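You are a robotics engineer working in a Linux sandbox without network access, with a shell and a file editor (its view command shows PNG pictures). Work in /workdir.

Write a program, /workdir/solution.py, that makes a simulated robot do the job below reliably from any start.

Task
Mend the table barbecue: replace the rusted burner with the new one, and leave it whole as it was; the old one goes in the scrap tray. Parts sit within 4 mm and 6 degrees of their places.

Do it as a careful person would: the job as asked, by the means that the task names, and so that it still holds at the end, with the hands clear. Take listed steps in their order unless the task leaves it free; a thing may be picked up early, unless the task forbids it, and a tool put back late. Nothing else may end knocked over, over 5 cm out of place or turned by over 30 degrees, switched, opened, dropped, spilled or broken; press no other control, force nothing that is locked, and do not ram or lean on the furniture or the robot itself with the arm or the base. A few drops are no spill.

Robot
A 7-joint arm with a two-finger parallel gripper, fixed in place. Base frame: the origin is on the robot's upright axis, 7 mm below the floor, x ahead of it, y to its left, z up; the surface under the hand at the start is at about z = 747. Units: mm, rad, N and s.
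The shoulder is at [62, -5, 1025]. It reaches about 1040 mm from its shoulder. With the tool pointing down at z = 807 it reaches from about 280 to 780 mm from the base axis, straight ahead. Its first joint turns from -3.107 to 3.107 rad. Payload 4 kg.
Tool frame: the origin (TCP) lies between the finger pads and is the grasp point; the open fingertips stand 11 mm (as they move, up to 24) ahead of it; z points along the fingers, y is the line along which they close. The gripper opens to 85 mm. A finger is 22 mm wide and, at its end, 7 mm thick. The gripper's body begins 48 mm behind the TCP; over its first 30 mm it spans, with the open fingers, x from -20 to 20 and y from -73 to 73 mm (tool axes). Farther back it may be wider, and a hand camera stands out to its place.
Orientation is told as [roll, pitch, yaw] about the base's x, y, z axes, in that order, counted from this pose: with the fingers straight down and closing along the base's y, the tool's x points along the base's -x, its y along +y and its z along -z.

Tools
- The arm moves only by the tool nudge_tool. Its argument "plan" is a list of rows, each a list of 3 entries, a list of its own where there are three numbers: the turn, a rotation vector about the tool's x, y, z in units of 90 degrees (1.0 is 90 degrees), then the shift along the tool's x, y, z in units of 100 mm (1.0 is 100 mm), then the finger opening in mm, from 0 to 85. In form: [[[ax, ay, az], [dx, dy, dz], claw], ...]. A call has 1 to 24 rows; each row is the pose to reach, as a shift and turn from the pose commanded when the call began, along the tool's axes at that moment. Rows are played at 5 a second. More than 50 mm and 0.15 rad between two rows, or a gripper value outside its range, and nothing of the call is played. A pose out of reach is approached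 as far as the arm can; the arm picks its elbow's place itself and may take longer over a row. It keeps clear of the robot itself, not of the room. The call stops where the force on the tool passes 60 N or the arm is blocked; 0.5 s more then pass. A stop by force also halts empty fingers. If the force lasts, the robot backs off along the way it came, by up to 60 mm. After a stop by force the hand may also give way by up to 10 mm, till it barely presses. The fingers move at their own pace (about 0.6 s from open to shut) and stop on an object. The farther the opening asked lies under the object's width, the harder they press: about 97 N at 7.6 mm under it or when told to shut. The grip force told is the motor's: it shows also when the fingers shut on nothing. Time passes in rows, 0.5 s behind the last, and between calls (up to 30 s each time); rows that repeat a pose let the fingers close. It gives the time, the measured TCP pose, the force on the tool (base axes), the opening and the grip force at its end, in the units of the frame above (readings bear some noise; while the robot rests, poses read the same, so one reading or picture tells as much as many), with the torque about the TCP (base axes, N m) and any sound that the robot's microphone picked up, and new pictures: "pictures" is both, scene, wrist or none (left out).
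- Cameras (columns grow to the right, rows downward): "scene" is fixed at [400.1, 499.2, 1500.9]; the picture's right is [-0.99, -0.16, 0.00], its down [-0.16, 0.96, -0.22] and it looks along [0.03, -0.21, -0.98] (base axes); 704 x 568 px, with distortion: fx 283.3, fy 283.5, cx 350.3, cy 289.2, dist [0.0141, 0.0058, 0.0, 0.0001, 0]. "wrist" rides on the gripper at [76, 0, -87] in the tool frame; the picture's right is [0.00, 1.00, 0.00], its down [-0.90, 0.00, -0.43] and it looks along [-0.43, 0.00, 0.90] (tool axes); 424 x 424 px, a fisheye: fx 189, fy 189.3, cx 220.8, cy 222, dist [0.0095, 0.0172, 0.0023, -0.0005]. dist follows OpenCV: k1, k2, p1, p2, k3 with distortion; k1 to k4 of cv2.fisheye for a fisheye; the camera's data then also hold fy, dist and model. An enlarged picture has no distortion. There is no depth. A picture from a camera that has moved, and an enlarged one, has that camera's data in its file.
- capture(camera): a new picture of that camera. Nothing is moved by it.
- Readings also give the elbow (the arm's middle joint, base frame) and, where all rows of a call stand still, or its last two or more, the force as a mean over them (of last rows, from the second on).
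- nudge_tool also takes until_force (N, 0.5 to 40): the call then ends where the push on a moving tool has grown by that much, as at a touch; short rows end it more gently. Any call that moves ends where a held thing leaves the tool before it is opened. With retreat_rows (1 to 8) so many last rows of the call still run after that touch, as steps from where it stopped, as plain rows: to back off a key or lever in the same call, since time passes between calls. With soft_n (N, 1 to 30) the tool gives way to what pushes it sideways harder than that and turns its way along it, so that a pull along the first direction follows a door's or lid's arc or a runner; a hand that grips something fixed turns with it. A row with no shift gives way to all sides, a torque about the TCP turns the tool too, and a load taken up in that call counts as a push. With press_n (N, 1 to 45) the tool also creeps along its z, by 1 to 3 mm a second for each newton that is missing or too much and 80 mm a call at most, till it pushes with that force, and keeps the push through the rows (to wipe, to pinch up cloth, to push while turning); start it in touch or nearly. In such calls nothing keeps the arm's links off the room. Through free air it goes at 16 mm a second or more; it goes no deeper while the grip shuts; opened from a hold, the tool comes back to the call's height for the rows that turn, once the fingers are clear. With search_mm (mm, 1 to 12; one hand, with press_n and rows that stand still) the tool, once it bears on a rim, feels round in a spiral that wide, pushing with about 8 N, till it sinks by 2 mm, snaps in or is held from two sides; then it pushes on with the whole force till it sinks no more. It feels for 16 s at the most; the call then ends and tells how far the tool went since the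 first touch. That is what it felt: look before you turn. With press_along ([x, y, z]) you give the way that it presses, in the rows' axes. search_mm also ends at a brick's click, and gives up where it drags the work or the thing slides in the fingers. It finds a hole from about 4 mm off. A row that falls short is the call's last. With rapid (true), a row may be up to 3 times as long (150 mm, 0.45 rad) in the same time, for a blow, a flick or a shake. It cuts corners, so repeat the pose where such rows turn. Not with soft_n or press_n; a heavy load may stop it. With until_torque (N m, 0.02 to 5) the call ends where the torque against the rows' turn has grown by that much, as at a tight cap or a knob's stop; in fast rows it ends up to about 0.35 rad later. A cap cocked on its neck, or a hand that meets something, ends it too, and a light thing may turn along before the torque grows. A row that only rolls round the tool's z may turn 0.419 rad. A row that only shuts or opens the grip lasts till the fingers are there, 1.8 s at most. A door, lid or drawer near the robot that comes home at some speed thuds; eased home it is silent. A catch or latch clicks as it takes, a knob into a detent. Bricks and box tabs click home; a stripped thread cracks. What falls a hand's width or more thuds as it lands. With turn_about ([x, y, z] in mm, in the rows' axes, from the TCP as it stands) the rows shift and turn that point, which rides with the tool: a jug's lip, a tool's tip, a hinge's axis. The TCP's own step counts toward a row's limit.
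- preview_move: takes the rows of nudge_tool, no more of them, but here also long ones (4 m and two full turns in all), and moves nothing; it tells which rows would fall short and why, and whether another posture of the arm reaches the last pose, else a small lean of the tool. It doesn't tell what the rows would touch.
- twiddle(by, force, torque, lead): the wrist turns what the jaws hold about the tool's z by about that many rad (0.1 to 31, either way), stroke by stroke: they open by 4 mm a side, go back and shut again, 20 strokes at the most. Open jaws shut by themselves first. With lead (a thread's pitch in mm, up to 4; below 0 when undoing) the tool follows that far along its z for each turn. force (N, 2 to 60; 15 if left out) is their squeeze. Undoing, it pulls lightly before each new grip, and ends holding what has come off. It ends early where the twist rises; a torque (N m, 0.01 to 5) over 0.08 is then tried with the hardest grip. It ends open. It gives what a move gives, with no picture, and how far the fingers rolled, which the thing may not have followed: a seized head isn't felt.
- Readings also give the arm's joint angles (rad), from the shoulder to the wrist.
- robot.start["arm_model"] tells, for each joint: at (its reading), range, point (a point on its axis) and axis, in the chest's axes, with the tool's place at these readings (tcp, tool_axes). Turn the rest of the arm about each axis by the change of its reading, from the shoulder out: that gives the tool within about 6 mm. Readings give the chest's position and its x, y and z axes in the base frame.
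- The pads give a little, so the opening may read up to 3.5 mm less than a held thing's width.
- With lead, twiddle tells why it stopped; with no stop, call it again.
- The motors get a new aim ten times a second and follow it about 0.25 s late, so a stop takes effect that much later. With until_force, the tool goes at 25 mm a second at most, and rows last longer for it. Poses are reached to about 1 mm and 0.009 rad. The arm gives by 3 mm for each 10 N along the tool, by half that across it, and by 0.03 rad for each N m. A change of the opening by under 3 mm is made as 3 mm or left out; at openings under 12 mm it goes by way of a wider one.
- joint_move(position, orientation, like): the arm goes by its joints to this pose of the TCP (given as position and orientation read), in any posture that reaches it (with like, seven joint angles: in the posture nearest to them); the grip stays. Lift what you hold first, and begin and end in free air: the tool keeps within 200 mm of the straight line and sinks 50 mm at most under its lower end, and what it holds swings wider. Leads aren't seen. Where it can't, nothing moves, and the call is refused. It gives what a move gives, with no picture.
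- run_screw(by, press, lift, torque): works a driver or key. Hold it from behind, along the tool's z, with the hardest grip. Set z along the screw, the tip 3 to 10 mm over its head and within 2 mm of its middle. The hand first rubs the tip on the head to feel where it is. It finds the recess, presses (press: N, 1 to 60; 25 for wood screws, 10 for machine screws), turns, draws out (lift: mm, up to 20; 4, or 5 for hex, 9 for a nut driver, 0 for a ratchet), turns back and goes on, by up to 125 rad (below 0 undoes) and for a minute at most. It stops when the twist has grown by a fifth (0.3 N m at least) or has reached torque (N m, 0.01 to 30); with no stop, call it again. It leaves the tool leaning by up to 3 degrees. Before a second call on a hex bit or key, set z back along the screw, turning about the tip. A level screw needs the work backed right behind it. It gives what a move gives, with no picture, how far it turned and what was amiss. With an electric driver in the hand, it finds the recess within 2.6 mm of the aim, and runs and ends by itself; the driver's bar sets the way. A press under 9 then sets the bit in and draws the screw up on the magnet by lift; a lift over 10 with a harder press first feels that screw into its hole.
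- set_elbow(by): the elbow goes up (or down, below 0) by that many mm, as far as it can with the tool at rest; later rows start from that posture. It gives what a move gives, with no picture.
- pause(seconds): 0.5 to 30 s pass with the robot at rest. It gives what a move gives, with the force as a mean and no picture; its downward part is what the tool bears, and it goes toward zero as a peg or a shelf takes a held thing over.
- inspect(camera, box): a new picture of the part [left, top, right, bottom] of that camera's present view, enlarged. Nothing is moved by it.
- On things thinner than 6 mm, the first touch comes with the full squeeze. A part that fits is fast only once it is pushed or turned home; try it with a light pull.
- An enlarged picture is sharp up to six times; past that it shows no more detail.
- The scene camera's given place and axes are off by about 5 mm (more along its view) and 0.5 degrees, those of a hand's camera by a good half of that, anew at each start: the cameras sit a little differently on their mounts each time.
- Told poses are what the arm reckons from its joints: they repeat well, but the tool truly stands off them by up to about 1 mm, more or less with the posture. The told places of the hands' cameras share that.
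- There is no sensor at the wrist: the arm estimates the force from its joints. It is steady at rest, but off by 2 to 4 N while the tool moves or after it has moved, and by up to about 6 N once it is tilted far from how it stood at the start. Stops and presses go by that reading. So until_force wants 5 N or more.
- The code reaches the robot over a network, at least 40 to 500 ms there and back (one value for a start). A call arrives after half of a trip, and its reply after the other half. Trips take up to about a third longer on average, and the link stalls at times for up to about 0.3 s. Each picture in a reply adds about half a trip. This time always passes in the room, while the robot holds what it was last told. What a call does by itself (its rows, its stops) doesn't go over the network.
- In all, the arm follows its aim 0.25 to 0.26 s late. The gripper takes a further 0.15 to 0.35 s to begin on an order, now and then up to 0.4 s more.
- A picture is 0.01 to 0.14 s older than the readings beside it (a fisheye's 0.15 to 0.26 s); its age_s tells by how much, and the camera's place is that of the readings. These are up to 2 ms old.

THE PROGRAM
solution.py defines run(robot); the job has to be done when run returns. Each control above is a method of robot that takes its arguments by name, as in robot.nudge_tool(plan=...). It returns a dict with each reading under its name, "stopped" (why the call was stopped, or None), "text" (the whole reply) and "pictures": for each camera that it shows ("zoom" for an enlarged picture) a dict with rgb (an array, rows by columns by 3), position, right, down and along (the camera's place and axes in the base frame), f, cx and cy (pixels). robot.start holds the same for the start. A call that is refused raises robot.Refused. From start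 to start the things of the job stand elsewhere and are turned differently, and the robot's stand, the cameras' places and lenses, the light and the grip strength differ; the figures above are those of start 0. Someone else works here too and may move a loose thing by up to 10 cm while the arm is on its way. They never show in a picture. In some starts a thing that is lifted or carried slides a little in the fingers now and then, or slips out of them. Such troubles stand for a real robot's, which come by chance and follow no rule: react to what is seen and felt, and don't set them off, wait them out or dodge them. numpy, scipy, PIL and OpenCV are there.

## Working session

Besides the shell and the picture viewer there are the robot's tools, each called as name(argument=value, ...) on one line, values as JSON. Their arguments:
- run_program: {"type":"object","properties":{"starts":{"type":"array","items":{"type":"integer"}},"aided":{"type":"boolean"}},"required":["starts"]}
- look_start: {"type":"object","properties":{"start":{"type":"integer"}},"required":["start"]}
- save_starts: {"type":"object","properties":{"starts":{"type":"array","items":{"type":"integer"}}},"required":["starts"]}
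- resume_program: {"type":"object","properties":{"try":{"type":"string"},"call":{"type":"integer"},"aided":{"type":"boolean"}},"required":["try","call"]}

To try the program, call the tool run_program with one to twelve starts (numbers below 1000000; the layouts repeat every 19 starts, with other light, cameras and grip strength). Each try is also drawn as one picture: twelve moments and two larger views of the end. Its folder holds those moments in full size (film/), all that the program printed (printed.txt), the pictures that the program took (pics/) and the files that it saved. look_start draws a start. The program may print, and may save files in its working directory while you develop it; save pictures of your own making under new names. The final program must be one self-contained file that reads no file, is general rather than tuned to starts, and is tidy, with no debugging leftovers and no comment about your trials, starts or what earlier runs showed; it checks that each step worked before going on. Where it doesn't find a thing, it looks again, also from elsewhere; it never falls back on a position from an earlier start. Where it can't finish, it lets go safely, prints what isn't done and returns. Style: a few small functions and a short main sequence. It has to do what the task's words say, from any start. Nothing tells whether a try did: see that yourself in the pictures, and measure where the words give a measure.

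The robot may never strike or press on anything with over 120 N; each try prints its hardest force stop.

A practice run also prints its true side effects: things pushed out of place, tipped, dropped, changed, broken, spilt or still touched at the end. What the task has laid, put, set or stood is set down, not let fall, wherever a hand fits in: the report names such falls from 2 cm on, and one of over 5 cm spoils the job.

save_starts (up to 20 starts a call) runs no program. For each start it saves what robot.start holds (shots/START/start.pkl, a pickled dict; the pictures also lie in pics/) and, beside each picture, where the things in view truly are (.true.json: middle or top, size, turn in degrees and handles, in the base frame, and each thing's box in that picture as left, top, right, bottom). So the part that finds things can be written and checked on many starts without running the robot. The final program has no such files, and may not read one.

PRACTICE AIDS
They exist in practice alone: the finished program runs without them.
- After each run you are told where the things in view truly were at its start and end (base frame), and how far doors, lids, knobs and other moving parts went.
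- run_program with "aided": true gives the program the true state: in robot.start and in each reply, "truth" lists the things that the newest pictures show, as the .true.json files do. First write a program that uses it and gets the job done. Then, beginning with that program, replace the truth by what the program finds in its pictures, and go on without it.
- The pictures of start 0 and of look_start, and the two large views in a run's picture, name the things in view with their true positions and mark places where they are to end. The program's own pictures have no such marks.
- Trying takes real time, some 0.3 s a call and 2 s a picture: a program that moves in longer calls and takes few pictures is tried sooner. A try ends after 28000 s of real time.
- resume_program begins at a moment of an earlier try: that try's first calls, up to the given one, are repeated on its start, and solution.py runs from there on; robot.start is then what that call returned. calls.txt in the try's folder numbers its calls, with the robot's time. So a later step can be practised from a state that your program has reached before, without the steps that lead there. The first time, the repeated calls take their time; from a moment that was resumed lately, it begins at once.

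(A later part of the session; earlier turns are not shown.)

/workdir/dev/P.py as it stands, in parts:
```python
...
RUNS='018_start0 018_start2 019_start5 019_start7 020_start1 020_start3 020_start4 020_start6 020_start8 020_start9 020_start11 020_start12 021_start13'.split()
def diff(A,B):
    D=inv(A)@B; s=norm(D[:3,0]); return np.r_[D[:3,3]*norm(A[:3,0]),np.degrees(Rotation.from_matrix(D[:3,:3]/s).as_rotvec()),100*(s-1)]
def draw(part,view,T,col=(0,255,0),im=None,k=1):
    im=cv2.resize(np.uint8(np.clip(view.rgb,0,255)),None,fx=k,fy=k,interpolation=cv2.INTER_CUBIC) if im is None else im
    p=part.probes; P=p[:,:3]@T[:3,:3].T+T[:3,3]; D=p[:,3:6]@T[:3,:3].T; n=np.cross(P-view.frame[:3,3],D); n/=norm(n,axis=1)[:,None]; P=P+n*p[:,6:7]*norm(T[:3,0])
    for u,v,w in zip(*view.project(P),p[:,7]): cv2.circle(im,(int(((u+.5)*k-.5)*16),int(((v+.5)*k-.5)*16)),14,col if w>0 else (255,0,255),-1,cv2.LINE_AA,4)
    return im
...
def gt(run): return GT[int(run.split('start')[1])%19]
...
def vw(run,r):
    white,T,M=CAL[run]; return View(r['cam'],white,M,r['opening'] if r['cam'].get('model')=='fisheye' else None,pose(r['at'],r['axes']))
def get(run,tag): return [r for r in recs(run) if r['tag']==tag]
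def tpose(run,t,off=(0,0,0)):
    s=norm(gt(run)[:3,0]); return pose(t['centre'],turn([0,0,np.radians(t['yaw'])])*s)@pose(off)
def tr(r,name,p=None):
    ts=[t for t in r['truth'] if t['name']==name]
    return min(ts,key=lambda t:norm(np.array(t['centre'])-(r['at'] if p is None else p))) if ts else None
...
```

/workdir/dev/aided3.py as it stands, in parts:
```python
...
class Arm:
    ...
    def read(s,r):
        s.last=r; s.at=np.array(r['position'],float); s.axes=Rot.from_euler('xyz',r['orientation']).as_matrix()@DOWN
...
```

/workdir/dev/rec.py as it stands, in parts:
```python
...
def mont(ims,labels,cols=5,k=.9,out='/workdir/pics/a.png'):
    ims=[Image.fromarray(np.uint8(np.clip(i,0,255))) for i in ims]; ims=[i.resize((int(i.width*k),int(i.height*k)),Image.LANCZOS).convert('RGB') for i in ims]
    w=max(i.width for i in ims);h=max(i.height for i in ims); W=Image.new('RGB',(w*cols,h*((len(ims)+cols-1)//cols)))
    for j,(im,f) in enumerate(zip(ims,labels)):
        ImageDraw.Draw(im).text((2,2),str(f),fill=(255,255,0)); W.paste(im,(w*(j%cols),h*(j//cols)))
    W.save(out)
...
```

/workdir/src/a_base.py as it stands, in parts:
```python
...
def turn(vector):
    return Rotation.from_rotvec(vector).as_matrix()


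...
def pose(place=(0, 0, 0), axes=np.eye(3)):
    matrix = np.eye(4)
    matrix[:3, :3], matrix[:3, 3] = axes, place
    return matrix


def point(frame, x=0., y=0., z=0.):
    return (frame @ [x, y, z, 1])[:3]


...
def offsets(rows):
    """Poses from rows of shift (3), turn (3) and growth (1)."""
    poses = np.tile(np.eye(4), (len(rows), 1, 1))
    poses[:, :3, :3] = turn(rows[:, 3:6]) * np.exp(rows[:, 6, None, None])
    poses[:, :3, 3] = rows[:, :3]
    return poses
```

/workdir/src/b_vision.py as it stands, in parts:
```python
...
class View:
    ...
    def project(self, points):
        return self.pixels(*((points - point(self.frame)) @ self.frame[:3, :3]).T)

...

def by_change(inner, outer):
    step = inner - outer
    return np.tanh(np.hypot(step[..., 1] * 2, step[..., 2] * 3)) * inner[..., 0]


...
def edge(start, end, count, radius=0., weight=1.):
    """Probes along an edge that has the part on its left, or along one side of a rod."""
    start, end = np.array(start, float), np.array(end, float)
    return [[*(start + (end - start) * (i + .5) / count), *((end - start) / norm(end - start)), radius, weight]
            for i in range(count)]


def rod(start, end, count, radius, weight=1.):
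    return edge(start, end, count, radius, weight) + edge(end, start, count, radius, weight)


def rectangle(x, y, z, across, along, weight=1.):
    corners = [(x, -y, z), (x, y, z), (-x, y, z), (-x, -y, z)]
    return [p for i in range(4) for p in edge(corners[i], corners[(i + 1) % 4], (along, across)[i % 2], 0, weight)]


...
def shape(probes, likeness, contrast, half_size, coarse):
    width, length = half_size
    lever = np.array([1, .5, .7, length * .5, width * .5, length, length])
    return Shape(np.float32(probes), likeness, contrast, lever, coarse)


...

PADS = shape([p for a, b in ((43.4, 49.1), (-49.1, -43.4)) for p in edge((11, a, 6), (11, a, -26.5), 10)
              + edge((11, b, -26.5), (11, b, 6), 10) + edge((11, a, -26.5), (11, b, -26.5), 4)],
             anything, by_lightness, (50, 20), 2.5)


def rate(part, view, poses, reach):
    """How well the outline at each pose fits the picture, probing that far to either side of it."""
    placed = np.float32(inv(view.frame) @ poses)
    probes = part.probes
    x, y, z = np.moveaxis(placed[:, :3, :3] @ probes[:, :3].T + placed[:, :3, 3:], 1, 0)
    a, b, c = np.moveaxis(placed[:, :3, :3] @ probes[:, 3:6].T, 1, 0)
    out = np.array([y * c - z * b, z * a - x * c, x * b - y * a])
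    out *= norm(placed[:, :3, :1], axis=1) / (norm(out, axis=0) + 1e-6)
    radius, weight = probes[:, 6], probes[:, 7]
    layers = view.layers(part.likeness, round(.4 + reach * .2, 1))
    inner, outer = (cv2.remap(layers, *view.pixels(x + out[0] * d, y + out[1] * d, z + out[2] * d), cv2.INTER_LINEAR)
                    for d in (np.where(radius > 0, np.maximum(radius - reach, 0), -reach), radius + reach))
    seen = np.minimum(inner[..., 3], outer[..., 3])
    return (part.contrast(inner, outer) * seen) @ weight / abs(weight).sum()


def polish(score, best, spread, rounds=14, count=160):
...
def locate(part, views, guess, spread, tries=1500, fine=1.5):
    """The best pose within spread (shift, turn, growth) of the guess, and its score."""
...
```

View /workdir/pics/a.png

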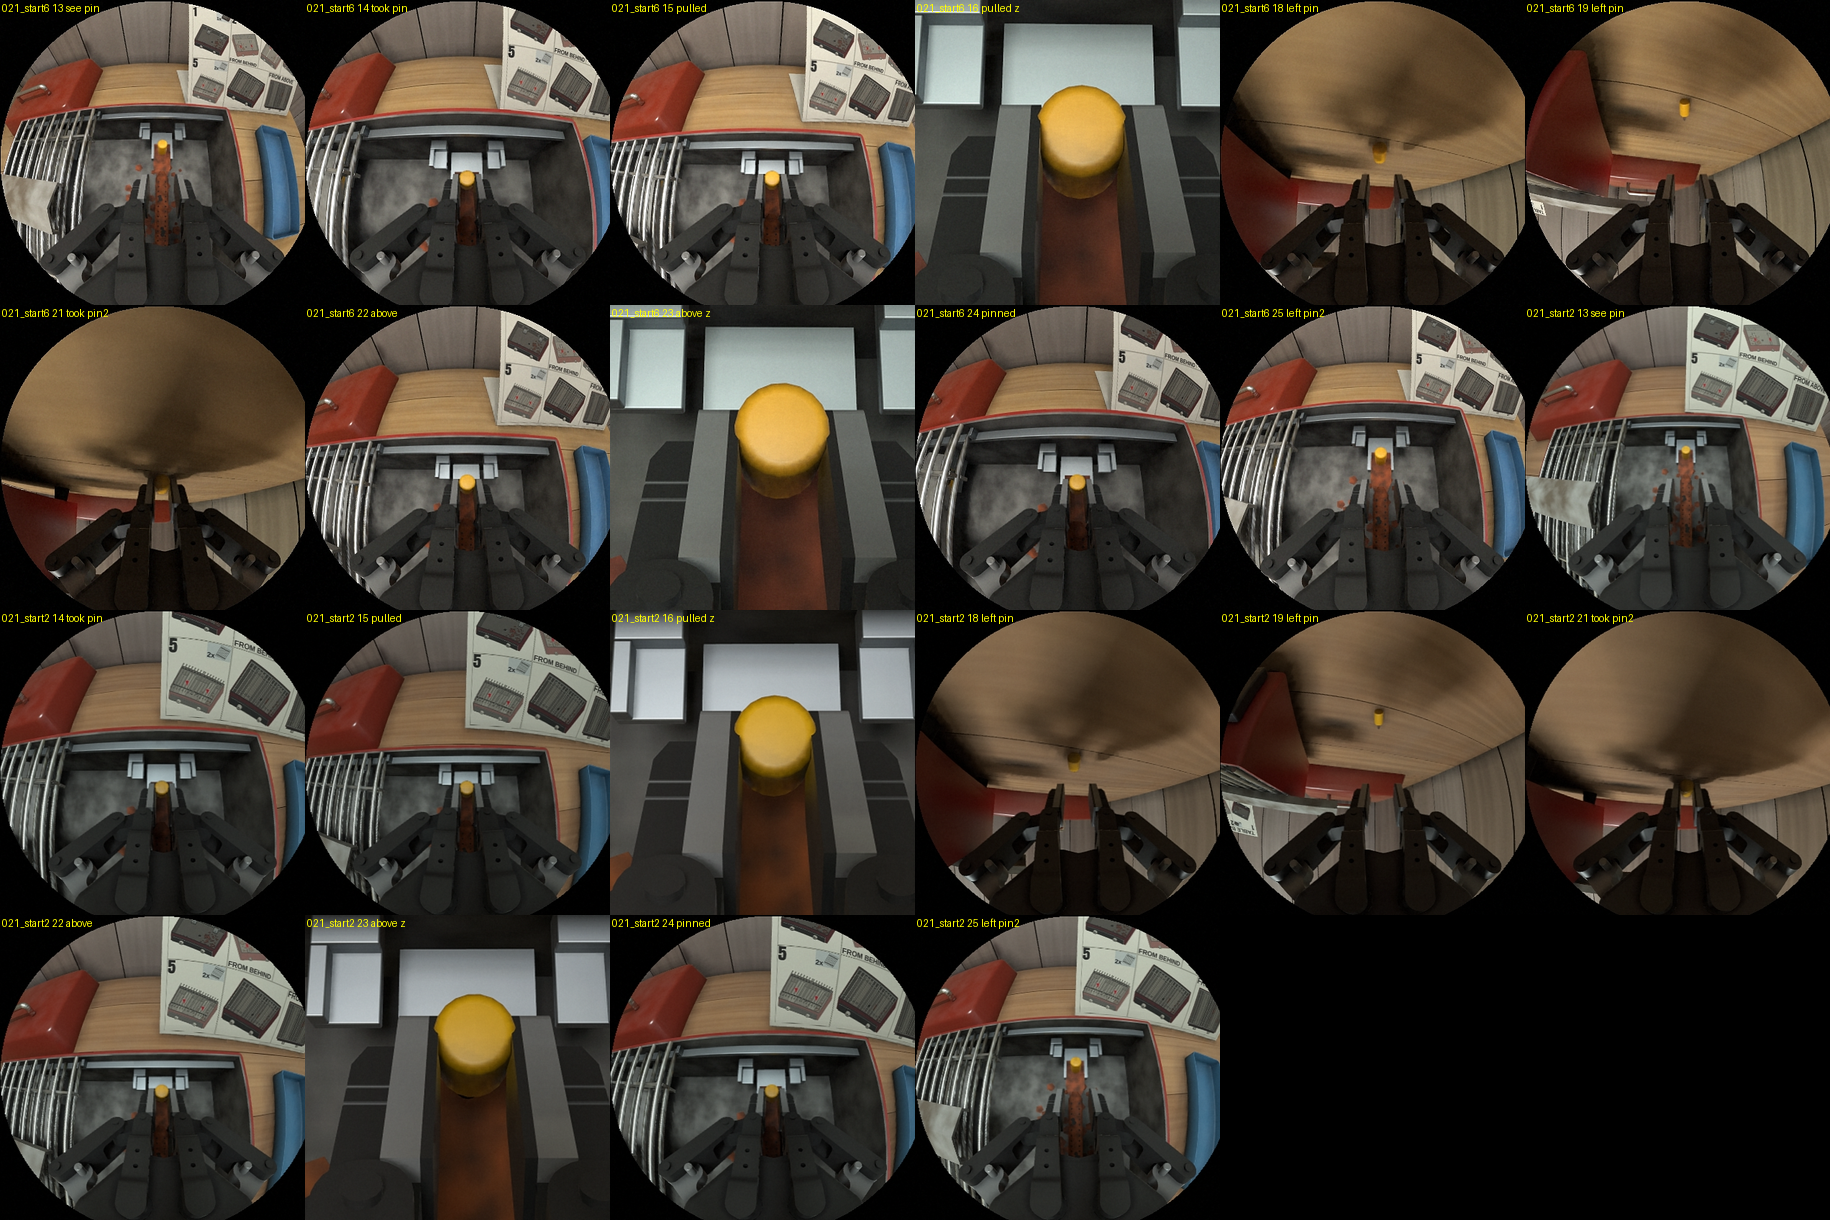

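```bash
cd /workdir && python3 - <<'E'
s=open('src/b_vision.py').read()
old=s[s.index("PADS = shape("):s.index("def rate(")]
new='''PADS = shape([p for a, b in ((43.4, 49.1), (-49.1, -43.4)) for p in edge((11, a, 6), (11, a, -26.5), 10)
              + edge((11, b, -26.5), (11, b, 6), 10) + edge((11, a, -26.5), (11, b, -26.5), 4)],
             anything, by_lightness, (50, 20), 2.5)
BARS = shape([p for x in np.linspace(-83.5, 83.5, 8) for p in rod((x, -130, 0), (x, 130, 0), 8, 2.5)]
             + [p for y in (-91, 91) for p in rod((-83.5, y, -4.5), (83.5, y, -4.5), 7, 2.3, 2)],
             grey, by_lightness, (86, 130), 5)
ROOF = shape(path([(28.15, -121, 0), (28.15, 121, 0), (0, 121, 22), (-28.15, 121, 0), (-28.15, -121, 0), (0, -121, 22),
                   (28.15, -121, 0)], [24, 4, 4, 24, 4, 4], [1, 2, 2, 1, 2, 2])
             + [p for x in (-17, -9, 9, 17) for p in edge((x, -110, 22 - abs(x) * .78), (x, 110, 22 - abs(x) * .78), 10, 0, -1)]
             + [p for y in range(-108, 109, 12) for p in edge((-20, y, 14), (20, y, 14), 2, 0, -1)],
             grey, by_change, (28, 121), 6)
TUBE = (rod((0, -117, 0), (0, 62, 0), 18, 9.5) + edge((-6, -119, 0), (6, -119, 0), 3)
        + path([(8, 64, 2), (13.05, 76, 2), (13.05, 117.1, 2), (-13.05, 117.1, 2), (-13.05, 76, 2), (-8, 64, 2)],
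               [2, 6, 6, 6, 2], [1, 1, 1.5, 1, 1])
        + path([(3.25 * np.sin(a), 104.65 + 3.25 * np.cos(a), 2) for a in np.linspace(0, 2 * np.pi, 9)], [1] * 8, [1] * 8))
RUST = shape(TUBE, rusty, by_colour, (10, 117), 8)
STEEL = shape(TUBE, grey, by_shine, (10, 117), 8)
BOWL = shape(rectangle(56, 146, 35, 8, 16), blue, by_colour, (56, 146), 14)


'''
s=s.replace(old,new)
s=s.replace('''def rectangle(x, y, z, across, along, weight=1.):
    corners = [(x, -y, z), (x, y, z), (-x, y, z), (-x, -y, z)]
    return [p for i in range(4) for p in edge(corners[i], corners[(i + 1) % 4], (along, across)[i % 2], 0, weight)]
''','''def path(corners, counts, weights):
    return [p for a, b, count, weight in zip(corners, corners[1:], counts, weights) for p in edge(a, b, count, 0, weight)]


def rectangle(x, y, z, across, along):
    return path([(x, -y, z), (x, y, z), (-x, y, z), (-x, -y, z), (x, -y, z)], [along, across] * 2, [1] * 4)
''')
s=s.replace('''def by_change(inner, outer):''','''def by_shine(inner, outer):
    step = inner - outer
    return np.tanh(np.maximum(step[..., 1] * 1.5, step[..., 1] * .3) + step[..., 0]) * inner[..., 0]


def by_change(inner, outer):''')
open('src/b_vision.py','w').write(s)
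E
cat > dev/t3.py <<'E'
from P import *
import collections
PARTS={'grate':(BARS,'wire grate',(0,0,4.2)),'tent':(ROOF,'flame tent',(0,0,-11)),'old':(RUST,'rusted burner',(0,0,0)),'new':(STEEL,'burner',(0,0,0))}
key=sys.argv[1]; part,name,off=PARTS[key]; tags=sys.argv[2].split(','); spread=np.array(eval(sys.argv[3])); tries=int(sys.argv[4])
rng=np.random.default_rng(1); ims=[];L=[]
for tag in tags:
    E=[];Q=[];t0=time.time()
    for run in RUNS+['021_start2','021_start6']:
        for r in get(run,tag)[-1:]:
            ts=[t for t in r['truth'] if t['name']==name and norm(point(inv(gt(run)),*t['centre'])-[-90,{'grate':0,'tent':0}.get(key,-9),{'grate':-15.6,'tent':-35}.get(key,-69)])>6]
            if not ts: continue
            t=ts[0]; v=vw(run,r); G=tpose(run,t,off)
            T,q=locate(part,[v],G@offsets(np.r_[rng.uniform(-.7,.7,6)*spread,0][None])[0],spread,tries)
            d=diff(G,T)
            if key in('grate','tent') and abs(d[5])>90: d=diff(G,T@pose(axes=turn(Z*np.pi)))
            bad=norm(d[:3])>5 or abs(d[5])>2
            if bad or t['tilt']>1: print('   ',run,tag,d[:6].round(1),round(q,2),'at truth',rate(part,v,G[None],1.5).round(2),t['tilt'])
            else: E.append(d[:6]);Q.append(q)
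            if bad: ims.append(draw(part,v,T)); L.append(run+tag)
    if E: print(tag,len(E),'mean',np.mean(E,0).round(1),'sd',np.std(E,0).round(1),'score',np.min(Q).round(2),np.mean(Q).round(2),'t',round((time.time()-t0)/len(E),2))
if ims: mont(ims[:12],L,4,1)
E
python3 dev/t3.py grate "see grate,took grate,over grate,left grate,see grate2,over grate2,left grate2,end" "[8,8,8,.1,.1,.05]" 500 & python3 dev/t3.py tent "see tent,took tent,over tent,left tent,see tent2,over tent2,left tent2" "[8,8,8,.1,.1,.05]" 500 > /tmp/o2; wait; cat /tmp/o2
```

```text
see grate 15 mean [ 0.2 -0.5  0.1  0.1  0.2  0. ] sd [0.9 0.7 0.5 0.3 0.3 0.3] score 0.64 0.71 t 0.3
took grate 15 mean [ 0.3 -0.6 -0.2  0.2  0.6  0. ] sd [0.7 0.6 1.  0.3 0.2 0.3] score 0.41 0.47 t 0.09
over grate 15 mean [ 0.6 -0.9 -0.7  0.9  0.  -0.2] sd [0.8 0.6 1.1 0.7 0.3 0.4] score 0.36 0.4 t 0.09
left grate 15 mean [ 0.5 -1.   0.2 -0.  -0.3  0. ] sd [0.8 0.8 0.7 0.2 0.3 0.3] score 0.53 0.56 t 0.09
    018_start0 see grate2 [ 0.  -0.2  0.8 -1.3 -2.3 -0.5] 0.31 at truth [0.22] 8
see grate2 11 mean [ 0.2 -0.6  0.4  0.1 -0.2 -0. ] sd [0.7 0.7 0.9 0.3 0.3 0.3] score 0.52 0.65 t 0.1
    020_start12 over grate2 [ 0.2 -0.6  1.1  2.   0.5  0.1] 0.41 at truth [0.32] 2
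over grate2 10 mean [ 0.2 -0.9  0.2 -0.2  0.3 -0. ] sd [0.5 0.6 0.7 0.5 0.2 0.3] score 0.41 0.45 t 0.1
    020_start1 left grate2 [-0.5 -0.6 -1.4 -0.1 -2.4 -0.2] 0.56 at truth [0.5] 3
    020_start3 left grate2 [ 0.6 -0.2 -0.5  2.8  0.3  0.1] 0.55 at truth [0.38] 3
    020_start6 left grate2 [ 1.  -1.7 -0.8  2.5  0.1 -0.4] 0.56 at truth [0.33] 3
    020_start12 left grate2 [-0.1 -1.1  3.2  2.3  0.9 -0. ] 0.42 at truth [0.27] 6
left grate2 7 mean [ 0.3 -0.8 -0.1 -0.1  0.3  0. ] sd [0.5 0.8 0.7 0.3 0.2 0.2] score 0.5 0.56 t 0.14
    020_start1 end [-1.4 -1.3 -2.5  0.1 -2.7 -0.1] 0.61 at truth [0.49] 3
    020_start3 end [ 0.6  0.1 -0.3  3.3 -0.   0.1] 0.62 at truth [0.39] 3
    020_start6 end [-0.5 -2.1 -0.9  3.4  0.7 -0.6] 0.69 at truth [0.58] 3
    020_start12 end [ 0.3 -0.3 -1.8  4.   0.7  0.5] 0.49 at truth [0.21] 6
end 9 mean [ 0.2 -0.5 -0.6 -0.2  0.2 -0. ] sd [0.7 1.3 0.7 0.4 0.4 0.2] score 0.46 0.63 t 0.13
    018_start2 see tent [-0.2 -1.7  8.2  0.7 -0.2 -0.1] 0.32 at truth [0.2] 0
    019_start5 see tent [-0.8 -0.1  5.8 -1.2 -5.   0.2] 0.26 at truth [0.15] 0
    019_start7 see tent [-0.   1.7 10.6  0.3  5.6  0.2] 0.32 at truth [0.18] 0
    020_start1 see tent [ 0.1 -5.4  8.5  2.5  1.6  0.3] 0.31 at truth [0.18] 0
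    020_start3 see tent [1.1 3.4 9.8 0.8 6.6 0.2] 0.31 at truth [0.15] 0
    020_start4 see tent [ 0.2 -5.5  7.5  2.2  2.8 -0.1] 0.31 at truth [0.18] 0
    020_start6 see tent [ 1.   1.1 12.2 -0.4  5.2 -0.7] 0.32 at truth [0.16] 0
    020_start8 see tent [-0.3  1.   9.6  0.3  3.3  0. ] 0.32 at truth [0.16] 0
    020_start9 see tent [-1.4  3.1 12.9  0.2 -2.7 -0. ] 0.33 at truth [0.14] 0
    020_start11 see tent [ 2.1 -3.3  9.   1.6  1.5  0.2] 0.31 at truth [0.11] 0
    020_start12 see tent [ 1.  -5.9 10.9  4.5  2.   0.2] 0.3 at truth [0.11] 0
    021_start13 see tent [-0.6  1.1  7.8 -0.6 -4.4 -0. ] 0.33 at truth [0.2] 0
    021_start2 see tent [ 0.6  4.3  9.3 -1.   3.1 -0.1] 0.32 at truth [0.15] 0
    021_start6 see tent [ 0.6  3.6 11.6 -1.4 -1.2 -0.7] 0.32 at truth [0.17] 0
see tent 1 mean [-0.9  0.4  3.4 -2.1 -0.3  0. ] sd [0. 0. 0. 0. 0. 0.] score 0.29 0.29 t 4.45
    018_start0 took tent [-1.3  3.1  5.7  1.8  0.4 -0.1] 0.16 at truth [0.06] 0
    018_start2 took tent [-2.1  3.5  5.5  4.1 -4.5 -1.1] 0.17 at truth [0.03] 0
    019_start5 took tent [ 6.1  6.5 -4.6  3.6  6.1  1.6] 0.04 at truth [-0.03] 0
    019_start7 took tent [ 3.8  4.9 -5.7  2.4 -7.6  0.5] 0.05 at truth [-0.03] 0
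    020_start1 took tent [-0.  -7.7  6.7  1.2  1.8  0.2] 0.07 at truth [-0.03] 0
    020_start3 took tent [-0.9  0.8 10.7  0.4 -6.1 -0.4] 0.06 at truth [-0.04] 0
    020_start4 took tent [ 2.   4.7  4.6  4.2 -7.2  1.6] 0.06 at truth [-0.03] 0
    020_start6 took tent [6.9 7.6 2.  7.7 6.6 3.8] 0.05 at truth [0.] 0
    020_start8 took tent [  6.4   2.1 -12.5   3.9  -4.5   1.5] 0.06 at truth [-0.03] 0
    020_start9 took tent [-0.2 11.5  6.3  7.8 -4.4  1.4] 0.05 at truth [-0.03] 0
    020_start11 took tent [ 2.4  6.3  1.5  8.5 -8.7  1.7] 0.07 at truth [-0.02] 0
    020_start12 took tent [ 3.2  6.8 -0.5  8.5 -3.   2.7] 0.06 at truth [-0.03] 0
    021_start13 took tent [0.4 0.8 7.7 0.6 4.9 0.3] 0.1 at truth [-0.03] 0
    021_start2 took tent [ 2.2 12.7  8.4  4.7  6.9  2. ] 0.08 at truth [-0.03] 0
    021_start6 took tent [ 7.2  8.2 -3.6  5.7 -2.   0.8] 0.04 at truth [0.01] 0
    018_start0 over tent [-4.8 -2.4 -3.9  8.6  0.9 -1.9] 0.13 at truth [0.05] 0
    018_start2 over tent [ 6.1 -6.3 11.1  6.7 -3.3  2.9] 0.13 at truth [0.03] 1
    019_start5 over tent [-2.9  6.9 -1.1  5.3 -4.5 -2.4] 0.07 at truth [-0.01] 3
    019_start7 over tent [ -1.  -10.8   8.6   2.3  -0.6  -0.4] 0.09 at truth [-0.02] 0
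    020_start1 over tent [ 0.9  0.2  9.3  0.9  4.6 -0. ] 0.09 at truth [-0.01] 0
    020_start3 over tent [-7.5  8.2 -7.5  7.1 -5.4 -2.5] 0.05 at truth [-0.03] 1
    020_start4 over tent [-1.3  4.3  9.7  0.4 -8.5 -0.8] 0.11 at truth [-0.02] 0
    020_start6 over tent [ 3.2  8.2 -2.7  7.4 -7.6  1.4] 0.06 at truth [-0.02] 1
    020_start8 over tent [ 1.2  4.5  4.6  6.1 -6.   2.6] 0.06 at truth [-0.02] 0
    020_start9 over tent [ 0.9  5.7 10.9  0.4  7.7  0.1] 0.09 at truth [-0.03] 0
    020_start11 over tent [ 2.2  5.9  3.6  6.5 -5.5  2. ] 0.06 at truth [-0.02] 0
    020_start12 over tent [ -0.9 -12.5   9.1   3.3  -4.9   0.2] 0.09 at truth [-0.02] 0
    021_start13 over tent [-5.1  3.4 -5.  -4.4 -9.5  1.1] 0.07 at truth [0.01] 1
    021_start2 over tent [-1.   3.5  7.4  0.4 -4.5  0.1] 0.11 at truth [-0.02] 0
    021_start6 over tent [-1.2  2.7  4.3  9.4 -3.7 -3. ] 0.06 at truth [-0.01] 0
    018_start0 left tent [-1.3  1.1  5.8  0.7 -1.2  0. ] 0.29 at truth [0.17] 0
    018_start2 left tent [-2.   5.5  3.2 -2.7 -1.9  1.3] 0.25 at truth [0.14] 0
    019_start5 left tent [ 1.7  5.8  2.9 -2.5 -3.5 -0.5] 0.16 at truth [0.08] 0
    019_start7 left tent [-0.9 -4.3  4.5  1.9  2.3 -0.5] 0.16 at truth [0.08] 0
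    020_start1 left tent [ 0.5  9.2  6.4 -0.9  2.3 -0.7] 0.15 at truth [0.04] 0
    020_start3 left tent [-1.2  1.7  8.7  0.7 -3.9 -0.7] 0.17 at truth [0.02] 0
    020_start4 left tent [ 0.1 -4.   8.1  2.2 -1.   0.2] 0.21 at truth [0.07] 0
    020_start6 left tent [-0.   4.8  7.6  0.6 -2.4 -0.1] 0.19 at truth [0.07] 0
    020_start8 left tent [-0.4 -2.5  4.3  1.3  0.  -0.2] 0.15 at truth [0.07] 0
    020_start9 left tent [-0.7  3.7  9.6  1.2 -0.7 -0.2] 0.19 at truth [0.03] 0
    020_start11 left tent [ 0.1 -1.7  5.5  1.3 -1.8 -0.7] 0.27 at truth [0.14] 0
    020_start12 left tent [ 0.2 -4.8  9.3  2.5  0.9 -0.4] 0.19 at truth [0.06] 0
    021_start13 left tent [ 0.3  4.8  7.4  0.2 -5.9 -0.1] 0.16 at truth [0.03] 0
    021_start2 left tent [ 0.1  1.6  5.1  0.5 -1.1 -0. ] 0.24 at truth [0.09] 0
    021_start6 left tent [ 0.2  6.4  7.   0.1 -2.3 -0.1] 0.18 at truth [0.06] 0
    018_start0 see tent2 [-0.7 -0.6  8.6  4.1  6.9  0.2] 0.19 at truth [0.12] 0
    018_start2 see tent2 [-1.1  3.5  7.   1.5 -2.4 -0.4] 0.19 at truth [0.08] 0
    019_start5 see tent2 [1.1 5.7 8.6 2.  2.7 0.4] 0.16 at truth [0.06] 0
    019_start7 see tent2 [-1.4  4.3  6.5  0.9 -3.2 -0.6] 0.16 at truth [0.06] 0
    020_start1 see tent2 [-0.4  1.8  6.9  2.6  3.7 -0. ] 0.2 at truth [0.08] 0
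    020_start3 see tent2 [-0.7  1.7  6.8  0.9  0.8 -0.8] 0.18 at truth [0.06] 0
    020_start4 see tent2 [ 0.6 -3.9  5.5  2.2 -2.1  0.3] 0.2 at truth [0.08] 0
    020_start6 see tent2 [-0.2  6.   8.8 -0.1 -5.6 -0.4] 0.18 at truth [0.06] 0
    020_start8 see tent2 [-0.1 -2.9  6.6  3.1  3.4 -0. ] 0.16 at truth [0.04] 0
    020_start9 see tent2 [-0.7 -4.1  8.   3.1  0.8 -0.3] 0.17 at truth [0.04] 0
    020_start11 see tent2 [-0.9 -2.3  6.6  3.1 -0.  -0.9] 0.23 at truth [0.07] 0
    020_start12 see tent2 [-0.4  4.1  8.  -0.   0.  -0.4] 0.18 at truth [0.07] 0
    018_start0 over tent2 [-1.6 -4.3  5.1  4.4  4.3 -0.5] 0.14 at truth [0.07] 1
    019_start5 over tent2 [ 6.8  8.9 -8.5  3.9 -2.9  0.7] 0.04 at truth [-0.02] 1
    019_start7 over tent2 [ 2.1  5.8 -0.2  5.3 -7.3  2.2] 0.08 at truth [-0.02] 5
    020_start3 over tent2 [ 2.6 13.2  5.3  6.   4.   1.9] 0.07 at truth [-0.02] 0
    020_start4 over tent2 [ 0.9 10.1  7.8 -3.2  6.7  0. ] 0.1 at truth [0.03] 6
    020_start6 over tent2 [ 1.  -0.5 10.   2.5 -1.2  0.6] 0.09 at truth [-0.01] 4
    020_start8 over tent2 [ 5.9  3.  -7.6  1.4 -7.4  1.3] 0.06 at truth [-0.03] 0
    020_start9 over tent2 [ 2.1  4.7 -0.7  5.  -6.8  2.7] 0.06 at truth [-0.] 6
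    020_start11 over tent2 [ 1.8  5.9  2.6  9.2 -2.9  1.1] 0.07 at truth [-0.03] 0
    020_start12 over tent2 [ 6.5  9.5 -5.6  1.9  3.1  0.2] 0.06 at truth [-0.02] 3
over tent2 2 mean [-0.3 -2.3  3.2  4.2 -4.1 -0.1] sd [2.4 0.6 0.5 1.2 1.1 1.5] score 0.09 0.13 t 0.59
    018_start0 left tent2 [-4.2 -3.9 -0.7  7.6 -6.9 -2.8] 0.2 at truth [0.04] 3
    018_start2 left tent2 [ 0.1  4.4  9.6 -0.8 -4.2 -0.3] 0.34 at truth [0.15] 0
    019_start5 left tent2 [ 0.2 -1.9  6.9  0.8 -3.3  0.2] 0.21 at truth [0.07] 0
    019_start7 left tent2 [-0.8  0.1  8.2  0.2 -3.   0.1] 0.26 at truth [0.08] 0
    020_start1 left tent2 [ 1.2  2.6  6.  -1.7 -0.5  0.2] 0.31 at truth [0.12] 0
    020_start3 left tent2 [ 0.1  0.2  7.8  0.9  2.1 -0.4] 0.27 at truth [0.13] 2
    020_start4 left tent2 [-1.2 -1.3  7.3 -1.4 -1.6 -0.4] 0.28 at truth [0.15] 0
    020_start6 left tent2 [ 0.7 -5.3  5.6  1.5 -1.3 -0.4] 0.23 at truth [0.12] 2
    020_start8 left tent2 [-0.9 -4.6  5.6  1.3  0.  -0.2] 0.23 at truth [0.11] 0
    020_start9 left tent2 [-0.9  3.9  3.1 -4.3  1.   1. ] 0.19 at truth [0.05] 0
    020_start11 left tent2 [ 0.2 -4.5  7.9  1.5  0.2 -0.9] 0.33 at truth [0.14] 0
    020_start12 left tent2 [-0.3  3.3  6.6  5.7 -0.6 -0.3] 0.2 at truth [0.08] 7
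```

```bash
cd /workdir && cat > dev/t.py <<'E'
from P import *
ims=[]
for run,tag in (('020_start4','see tent'),('020_start4','took tent'),('020_start9','left tent'),('020_start9','end')):
    r=get(run,tag)[-1]; v=vw(run,r); t=tr(r,'flame tent'); T=tpose(run,t,(0,0,-11))
    ims.append(draw(ROOF,v,T,k=2.4)[:850,200:850])
mont(ims[:3],range(7),3,1)
E
python3 dev/t.py
```

```text
(no output)
```

View /workdir/pics/a.png

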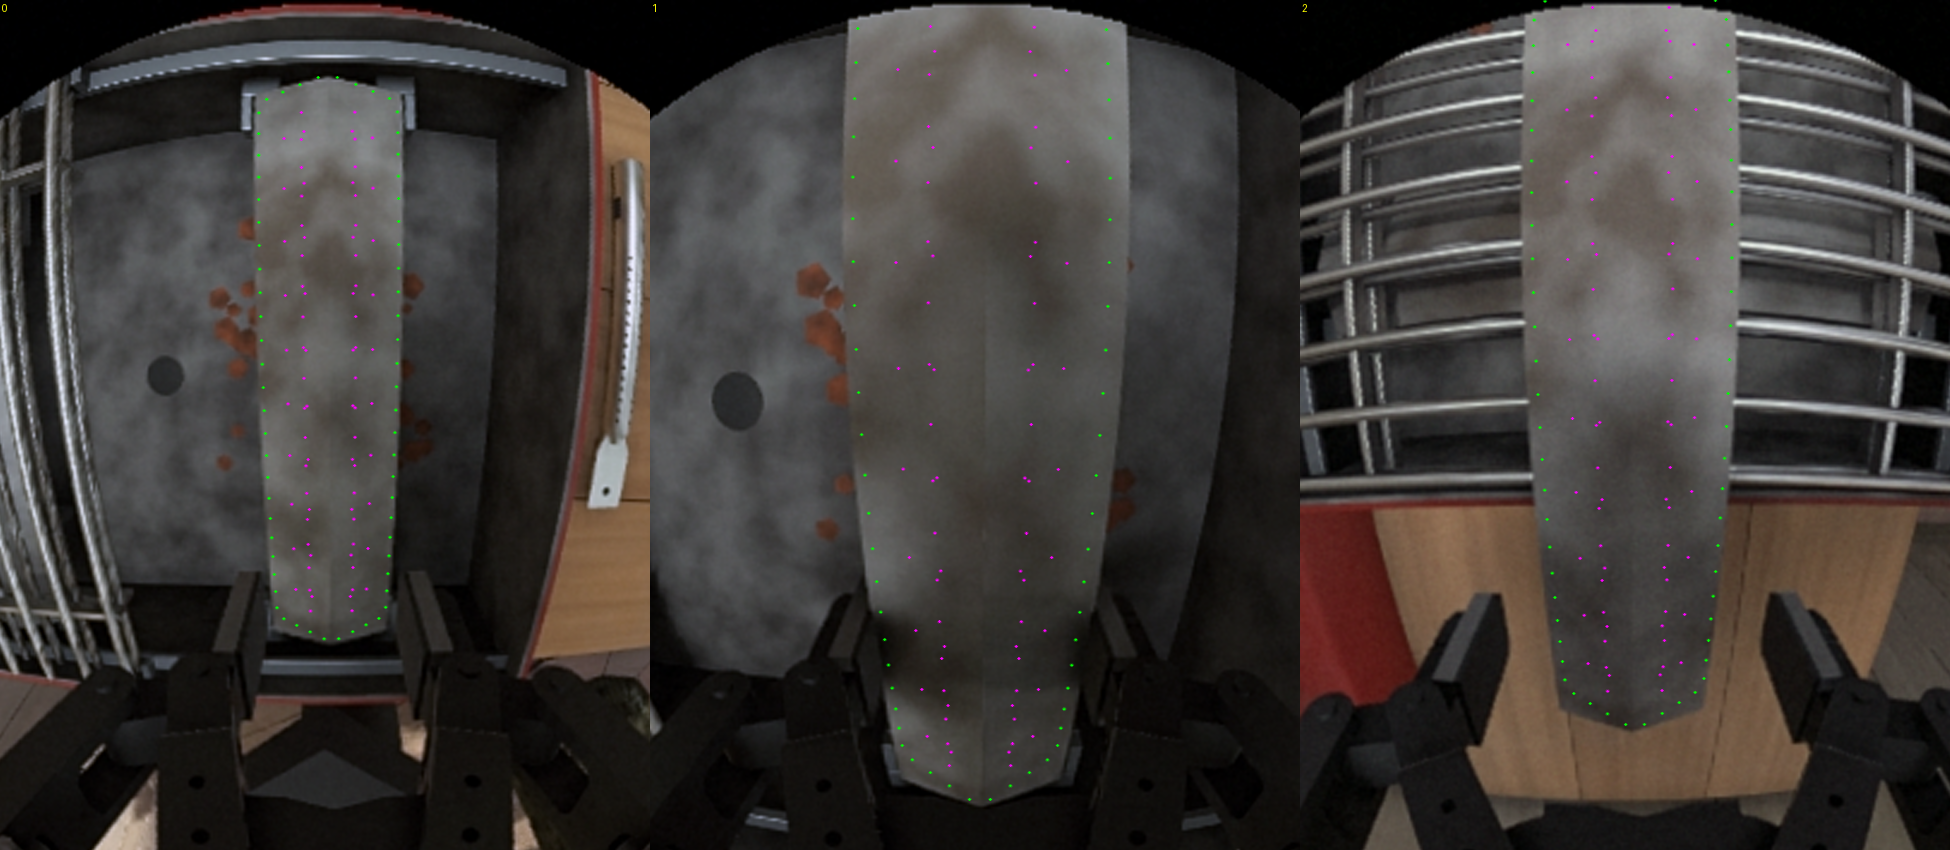

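```bash
cd /workdir && cat > dev/t.py <<'E'
from P import *
from scipy.optimize import minimize
D=[]
for run in RUNS:
    for tag in ('see tent','took tent','left tent','see tent2','left tent2','free','end'):
        for r in get(run,tag)[:1]:
            ts=[t for t in r['truth'] if t['name']=='flame tent' and norm(point(inv(gt(run)),*t['centre'])-[-90,0,-35])>6]
            if ts and ts[0]['tilt']==0 and 'tent' in tag: D.append((vw(run,r),tpose(run,ts[0],(0,0,-11))))
def mk(w,e,h,l): return shape(path([(w,-l,e),(w,l,e),(0,l,h),(-w,l,e),(-w,-l,e),(0,-l,h),(w,-l,e)],[24,4,4,24,4,4],[1,2,2,1,2,2]),grey,by_change,(28,121),6)
S=offsets(np.array([[x,y,0,0,0,0,0] for x in(-1,-.5,0,.5,1) for y in (-2,-1,0,1,2)],float))
f=lambda x:-np.mean([rate(mk(*x),v,T@S,1.).max() for v,T in D])
x0=np.array([29.7,0,22,121])
r=minimize(f,x0,method='Nelder-Mead',options=dict(initial_simplex=np.vstack([x0,x0+np.diag([.5,1.5,1.5,1.5])]),maxfev=120)); print(len(D),r.x,r.fun)
E
python3 dev/t.py
```

```text
59 [ 28.5    9.17  18.88 122.72] -0.4583275318145752
```

```bash
cd /workdir && cat > dev/t.py <<'E'
from P import *
ims=[]
for run,tag in (('021_start6','see pin'),('021_start2','see pin'),('020_start4','see old'),('020_start4','left grate'),('020_start9','left new'),('020_start9','see pin')):
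    r=get(run,tag)[-1]; v=vw(run,r); ts=[t for t in r['truth'] if t['name']=='flame tent' and norm(point(inv(gt(run)),*t['centre'])-[-90,0,-35])>6]
    T=tpose(run,ts[0],(0,0,-11)); e=min([point(T,0,y,10) for y in(-100,100)],key=lambda p:norm(p-r['at'])); u,w=np.clip(np.array(v.project(e[None]))[:,0].astype(int),55,424-55)
    ims.append(cv2.resize(v.rgb[w-55:w+55,u-55:u+55]*1.5,None,fx=5,fy=5,interpolation=cv2.INTER_CUBIC))
mont(ims,range(7),3,1)
E
python3 dev/t.py
```

```text
(no output)
```

View /workdir/pics/a.png

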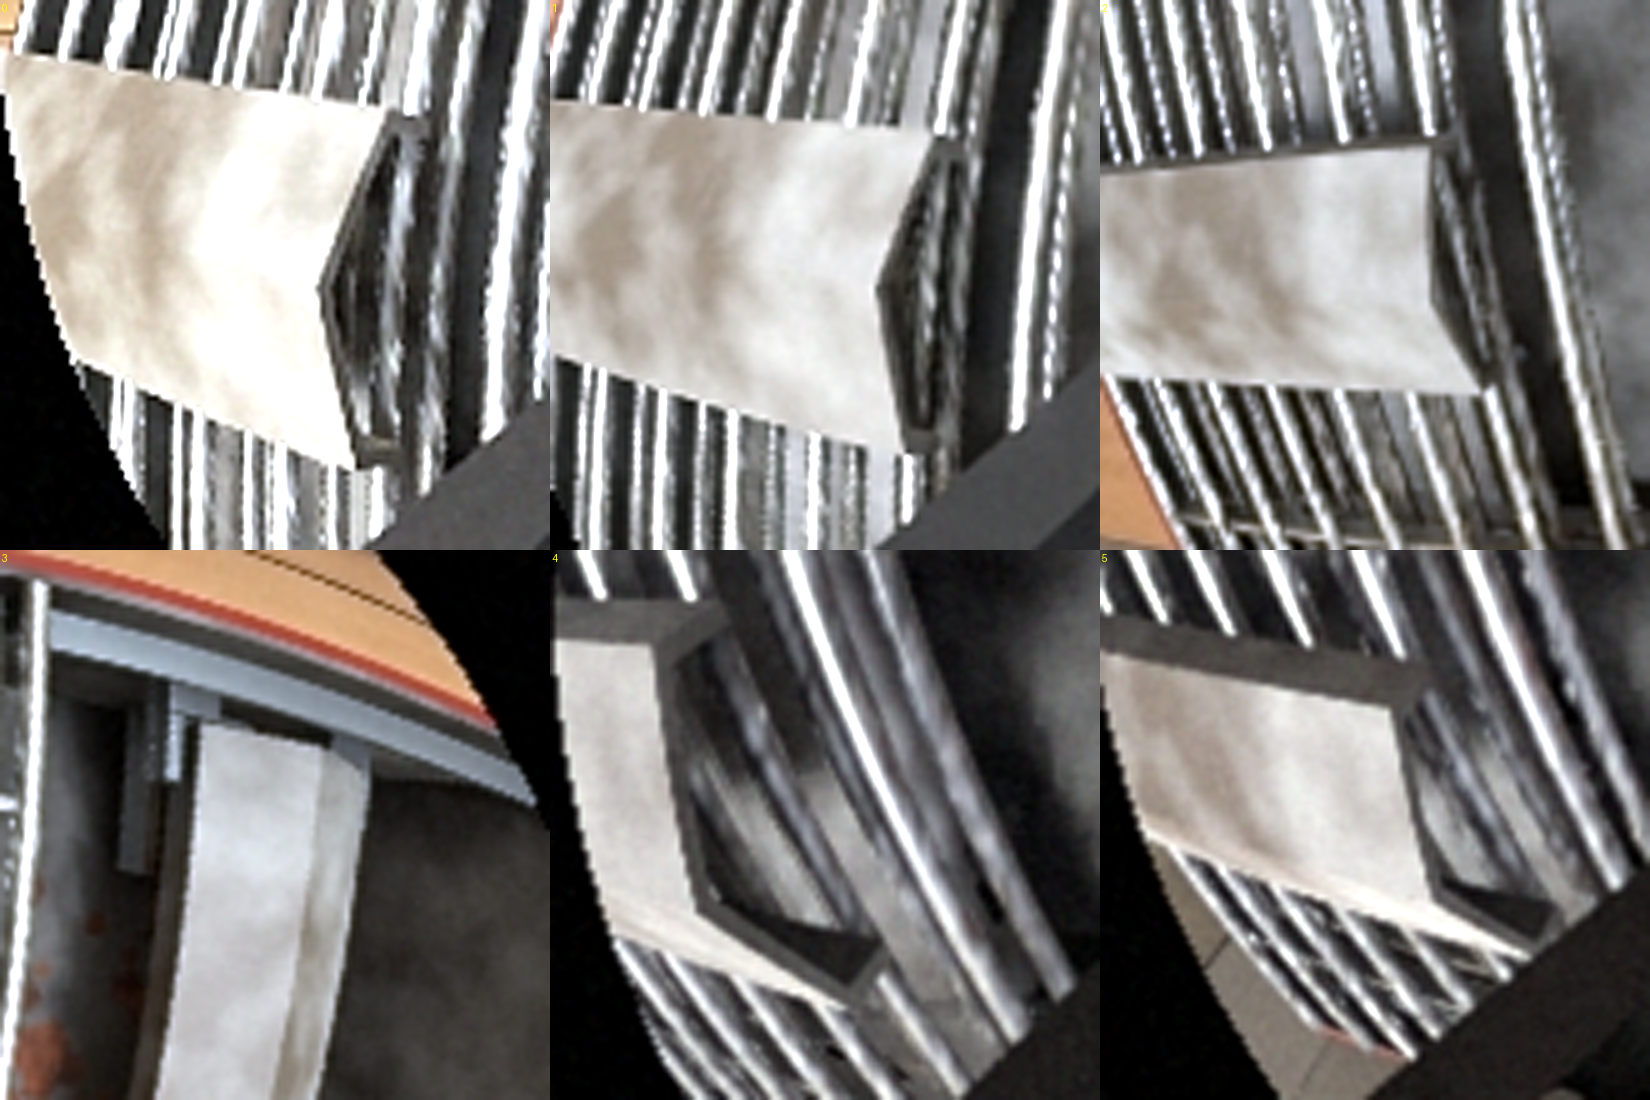

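```bash
cd /workdir && sed -i 's/^x0=.*/f0=f; f=lambda x:f0([28.15,x[0],x[1],121.]); x0=np.array([10.,22]);print(f([9,22]),f([10,22]),f([11,22]))/; s/np.diag(\[.5,1.5,1.5,1.5\])/np.diag([1.,1])/' /dev/null; cat > dev/t.py <<'E'
from P import *
D=[]
for run in RUNS:
    for tag in ('see tent','took tent','left tent','see tent2','left tent2'):
        for r in get(run,tag)[:1]:
            ts=[t for t in r['truth'] if t['name']=='flame tent' and norm(point(inv(gt(run)),*t['centre'])-[-90,0,-35])>6]
            if ts and ts[0]['tilt']==0 and 'tent' in tag: D.append((vw(run,r),tpose(run,ts[0],(0,0,-11))))
def mk(w,e,h,l): return shape(path([(w,-l,e),(w,l,e),(0,l,h),(-w,l,e),(-w,-l,e),(0,-l,h),(w,-l,e)],[24,4,4,24,4,4],[1,2,2,1,2,2]),grey,by_change,(28,121),6)
S=offsets(np.array([[x,y,0,0,0,0,0] for x in(-1,-.5,0,.5,1) for y in (-2,-1,0,1,2)],float))
f=lambda x:np.mean([rate(mk(*x),v,T@S,.7).max() for v,T in D])
for w in (28.15,28.5):
  for e in (9,10,11,12): print(w,e,np.array([[f([w,e,h,l]) for h in (20,22)] for l in (121,122)]).ravel()*100)
E
python3 dev/t.py
```

```text
28.15 9 [34.96 36.48 37.03 37.3 ]
28.15 10 [37.29 38.51 38.94 38.77]
28.15 11 [38.4  39.42 39.31 38.97]
28.15 12 [38.21 38.82 38.62 38.04]
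28.5 9 [36.8  38.29 38.78 38.97]
28.5 10 [37.73 38.92 39.27 39.11]
28.5 11 [37.47 38.46 38.33 37.97]
28.5 12 [36.24 36.76 36.55 35.94]sed: couldn't edit /dev/null: not a regular file
```

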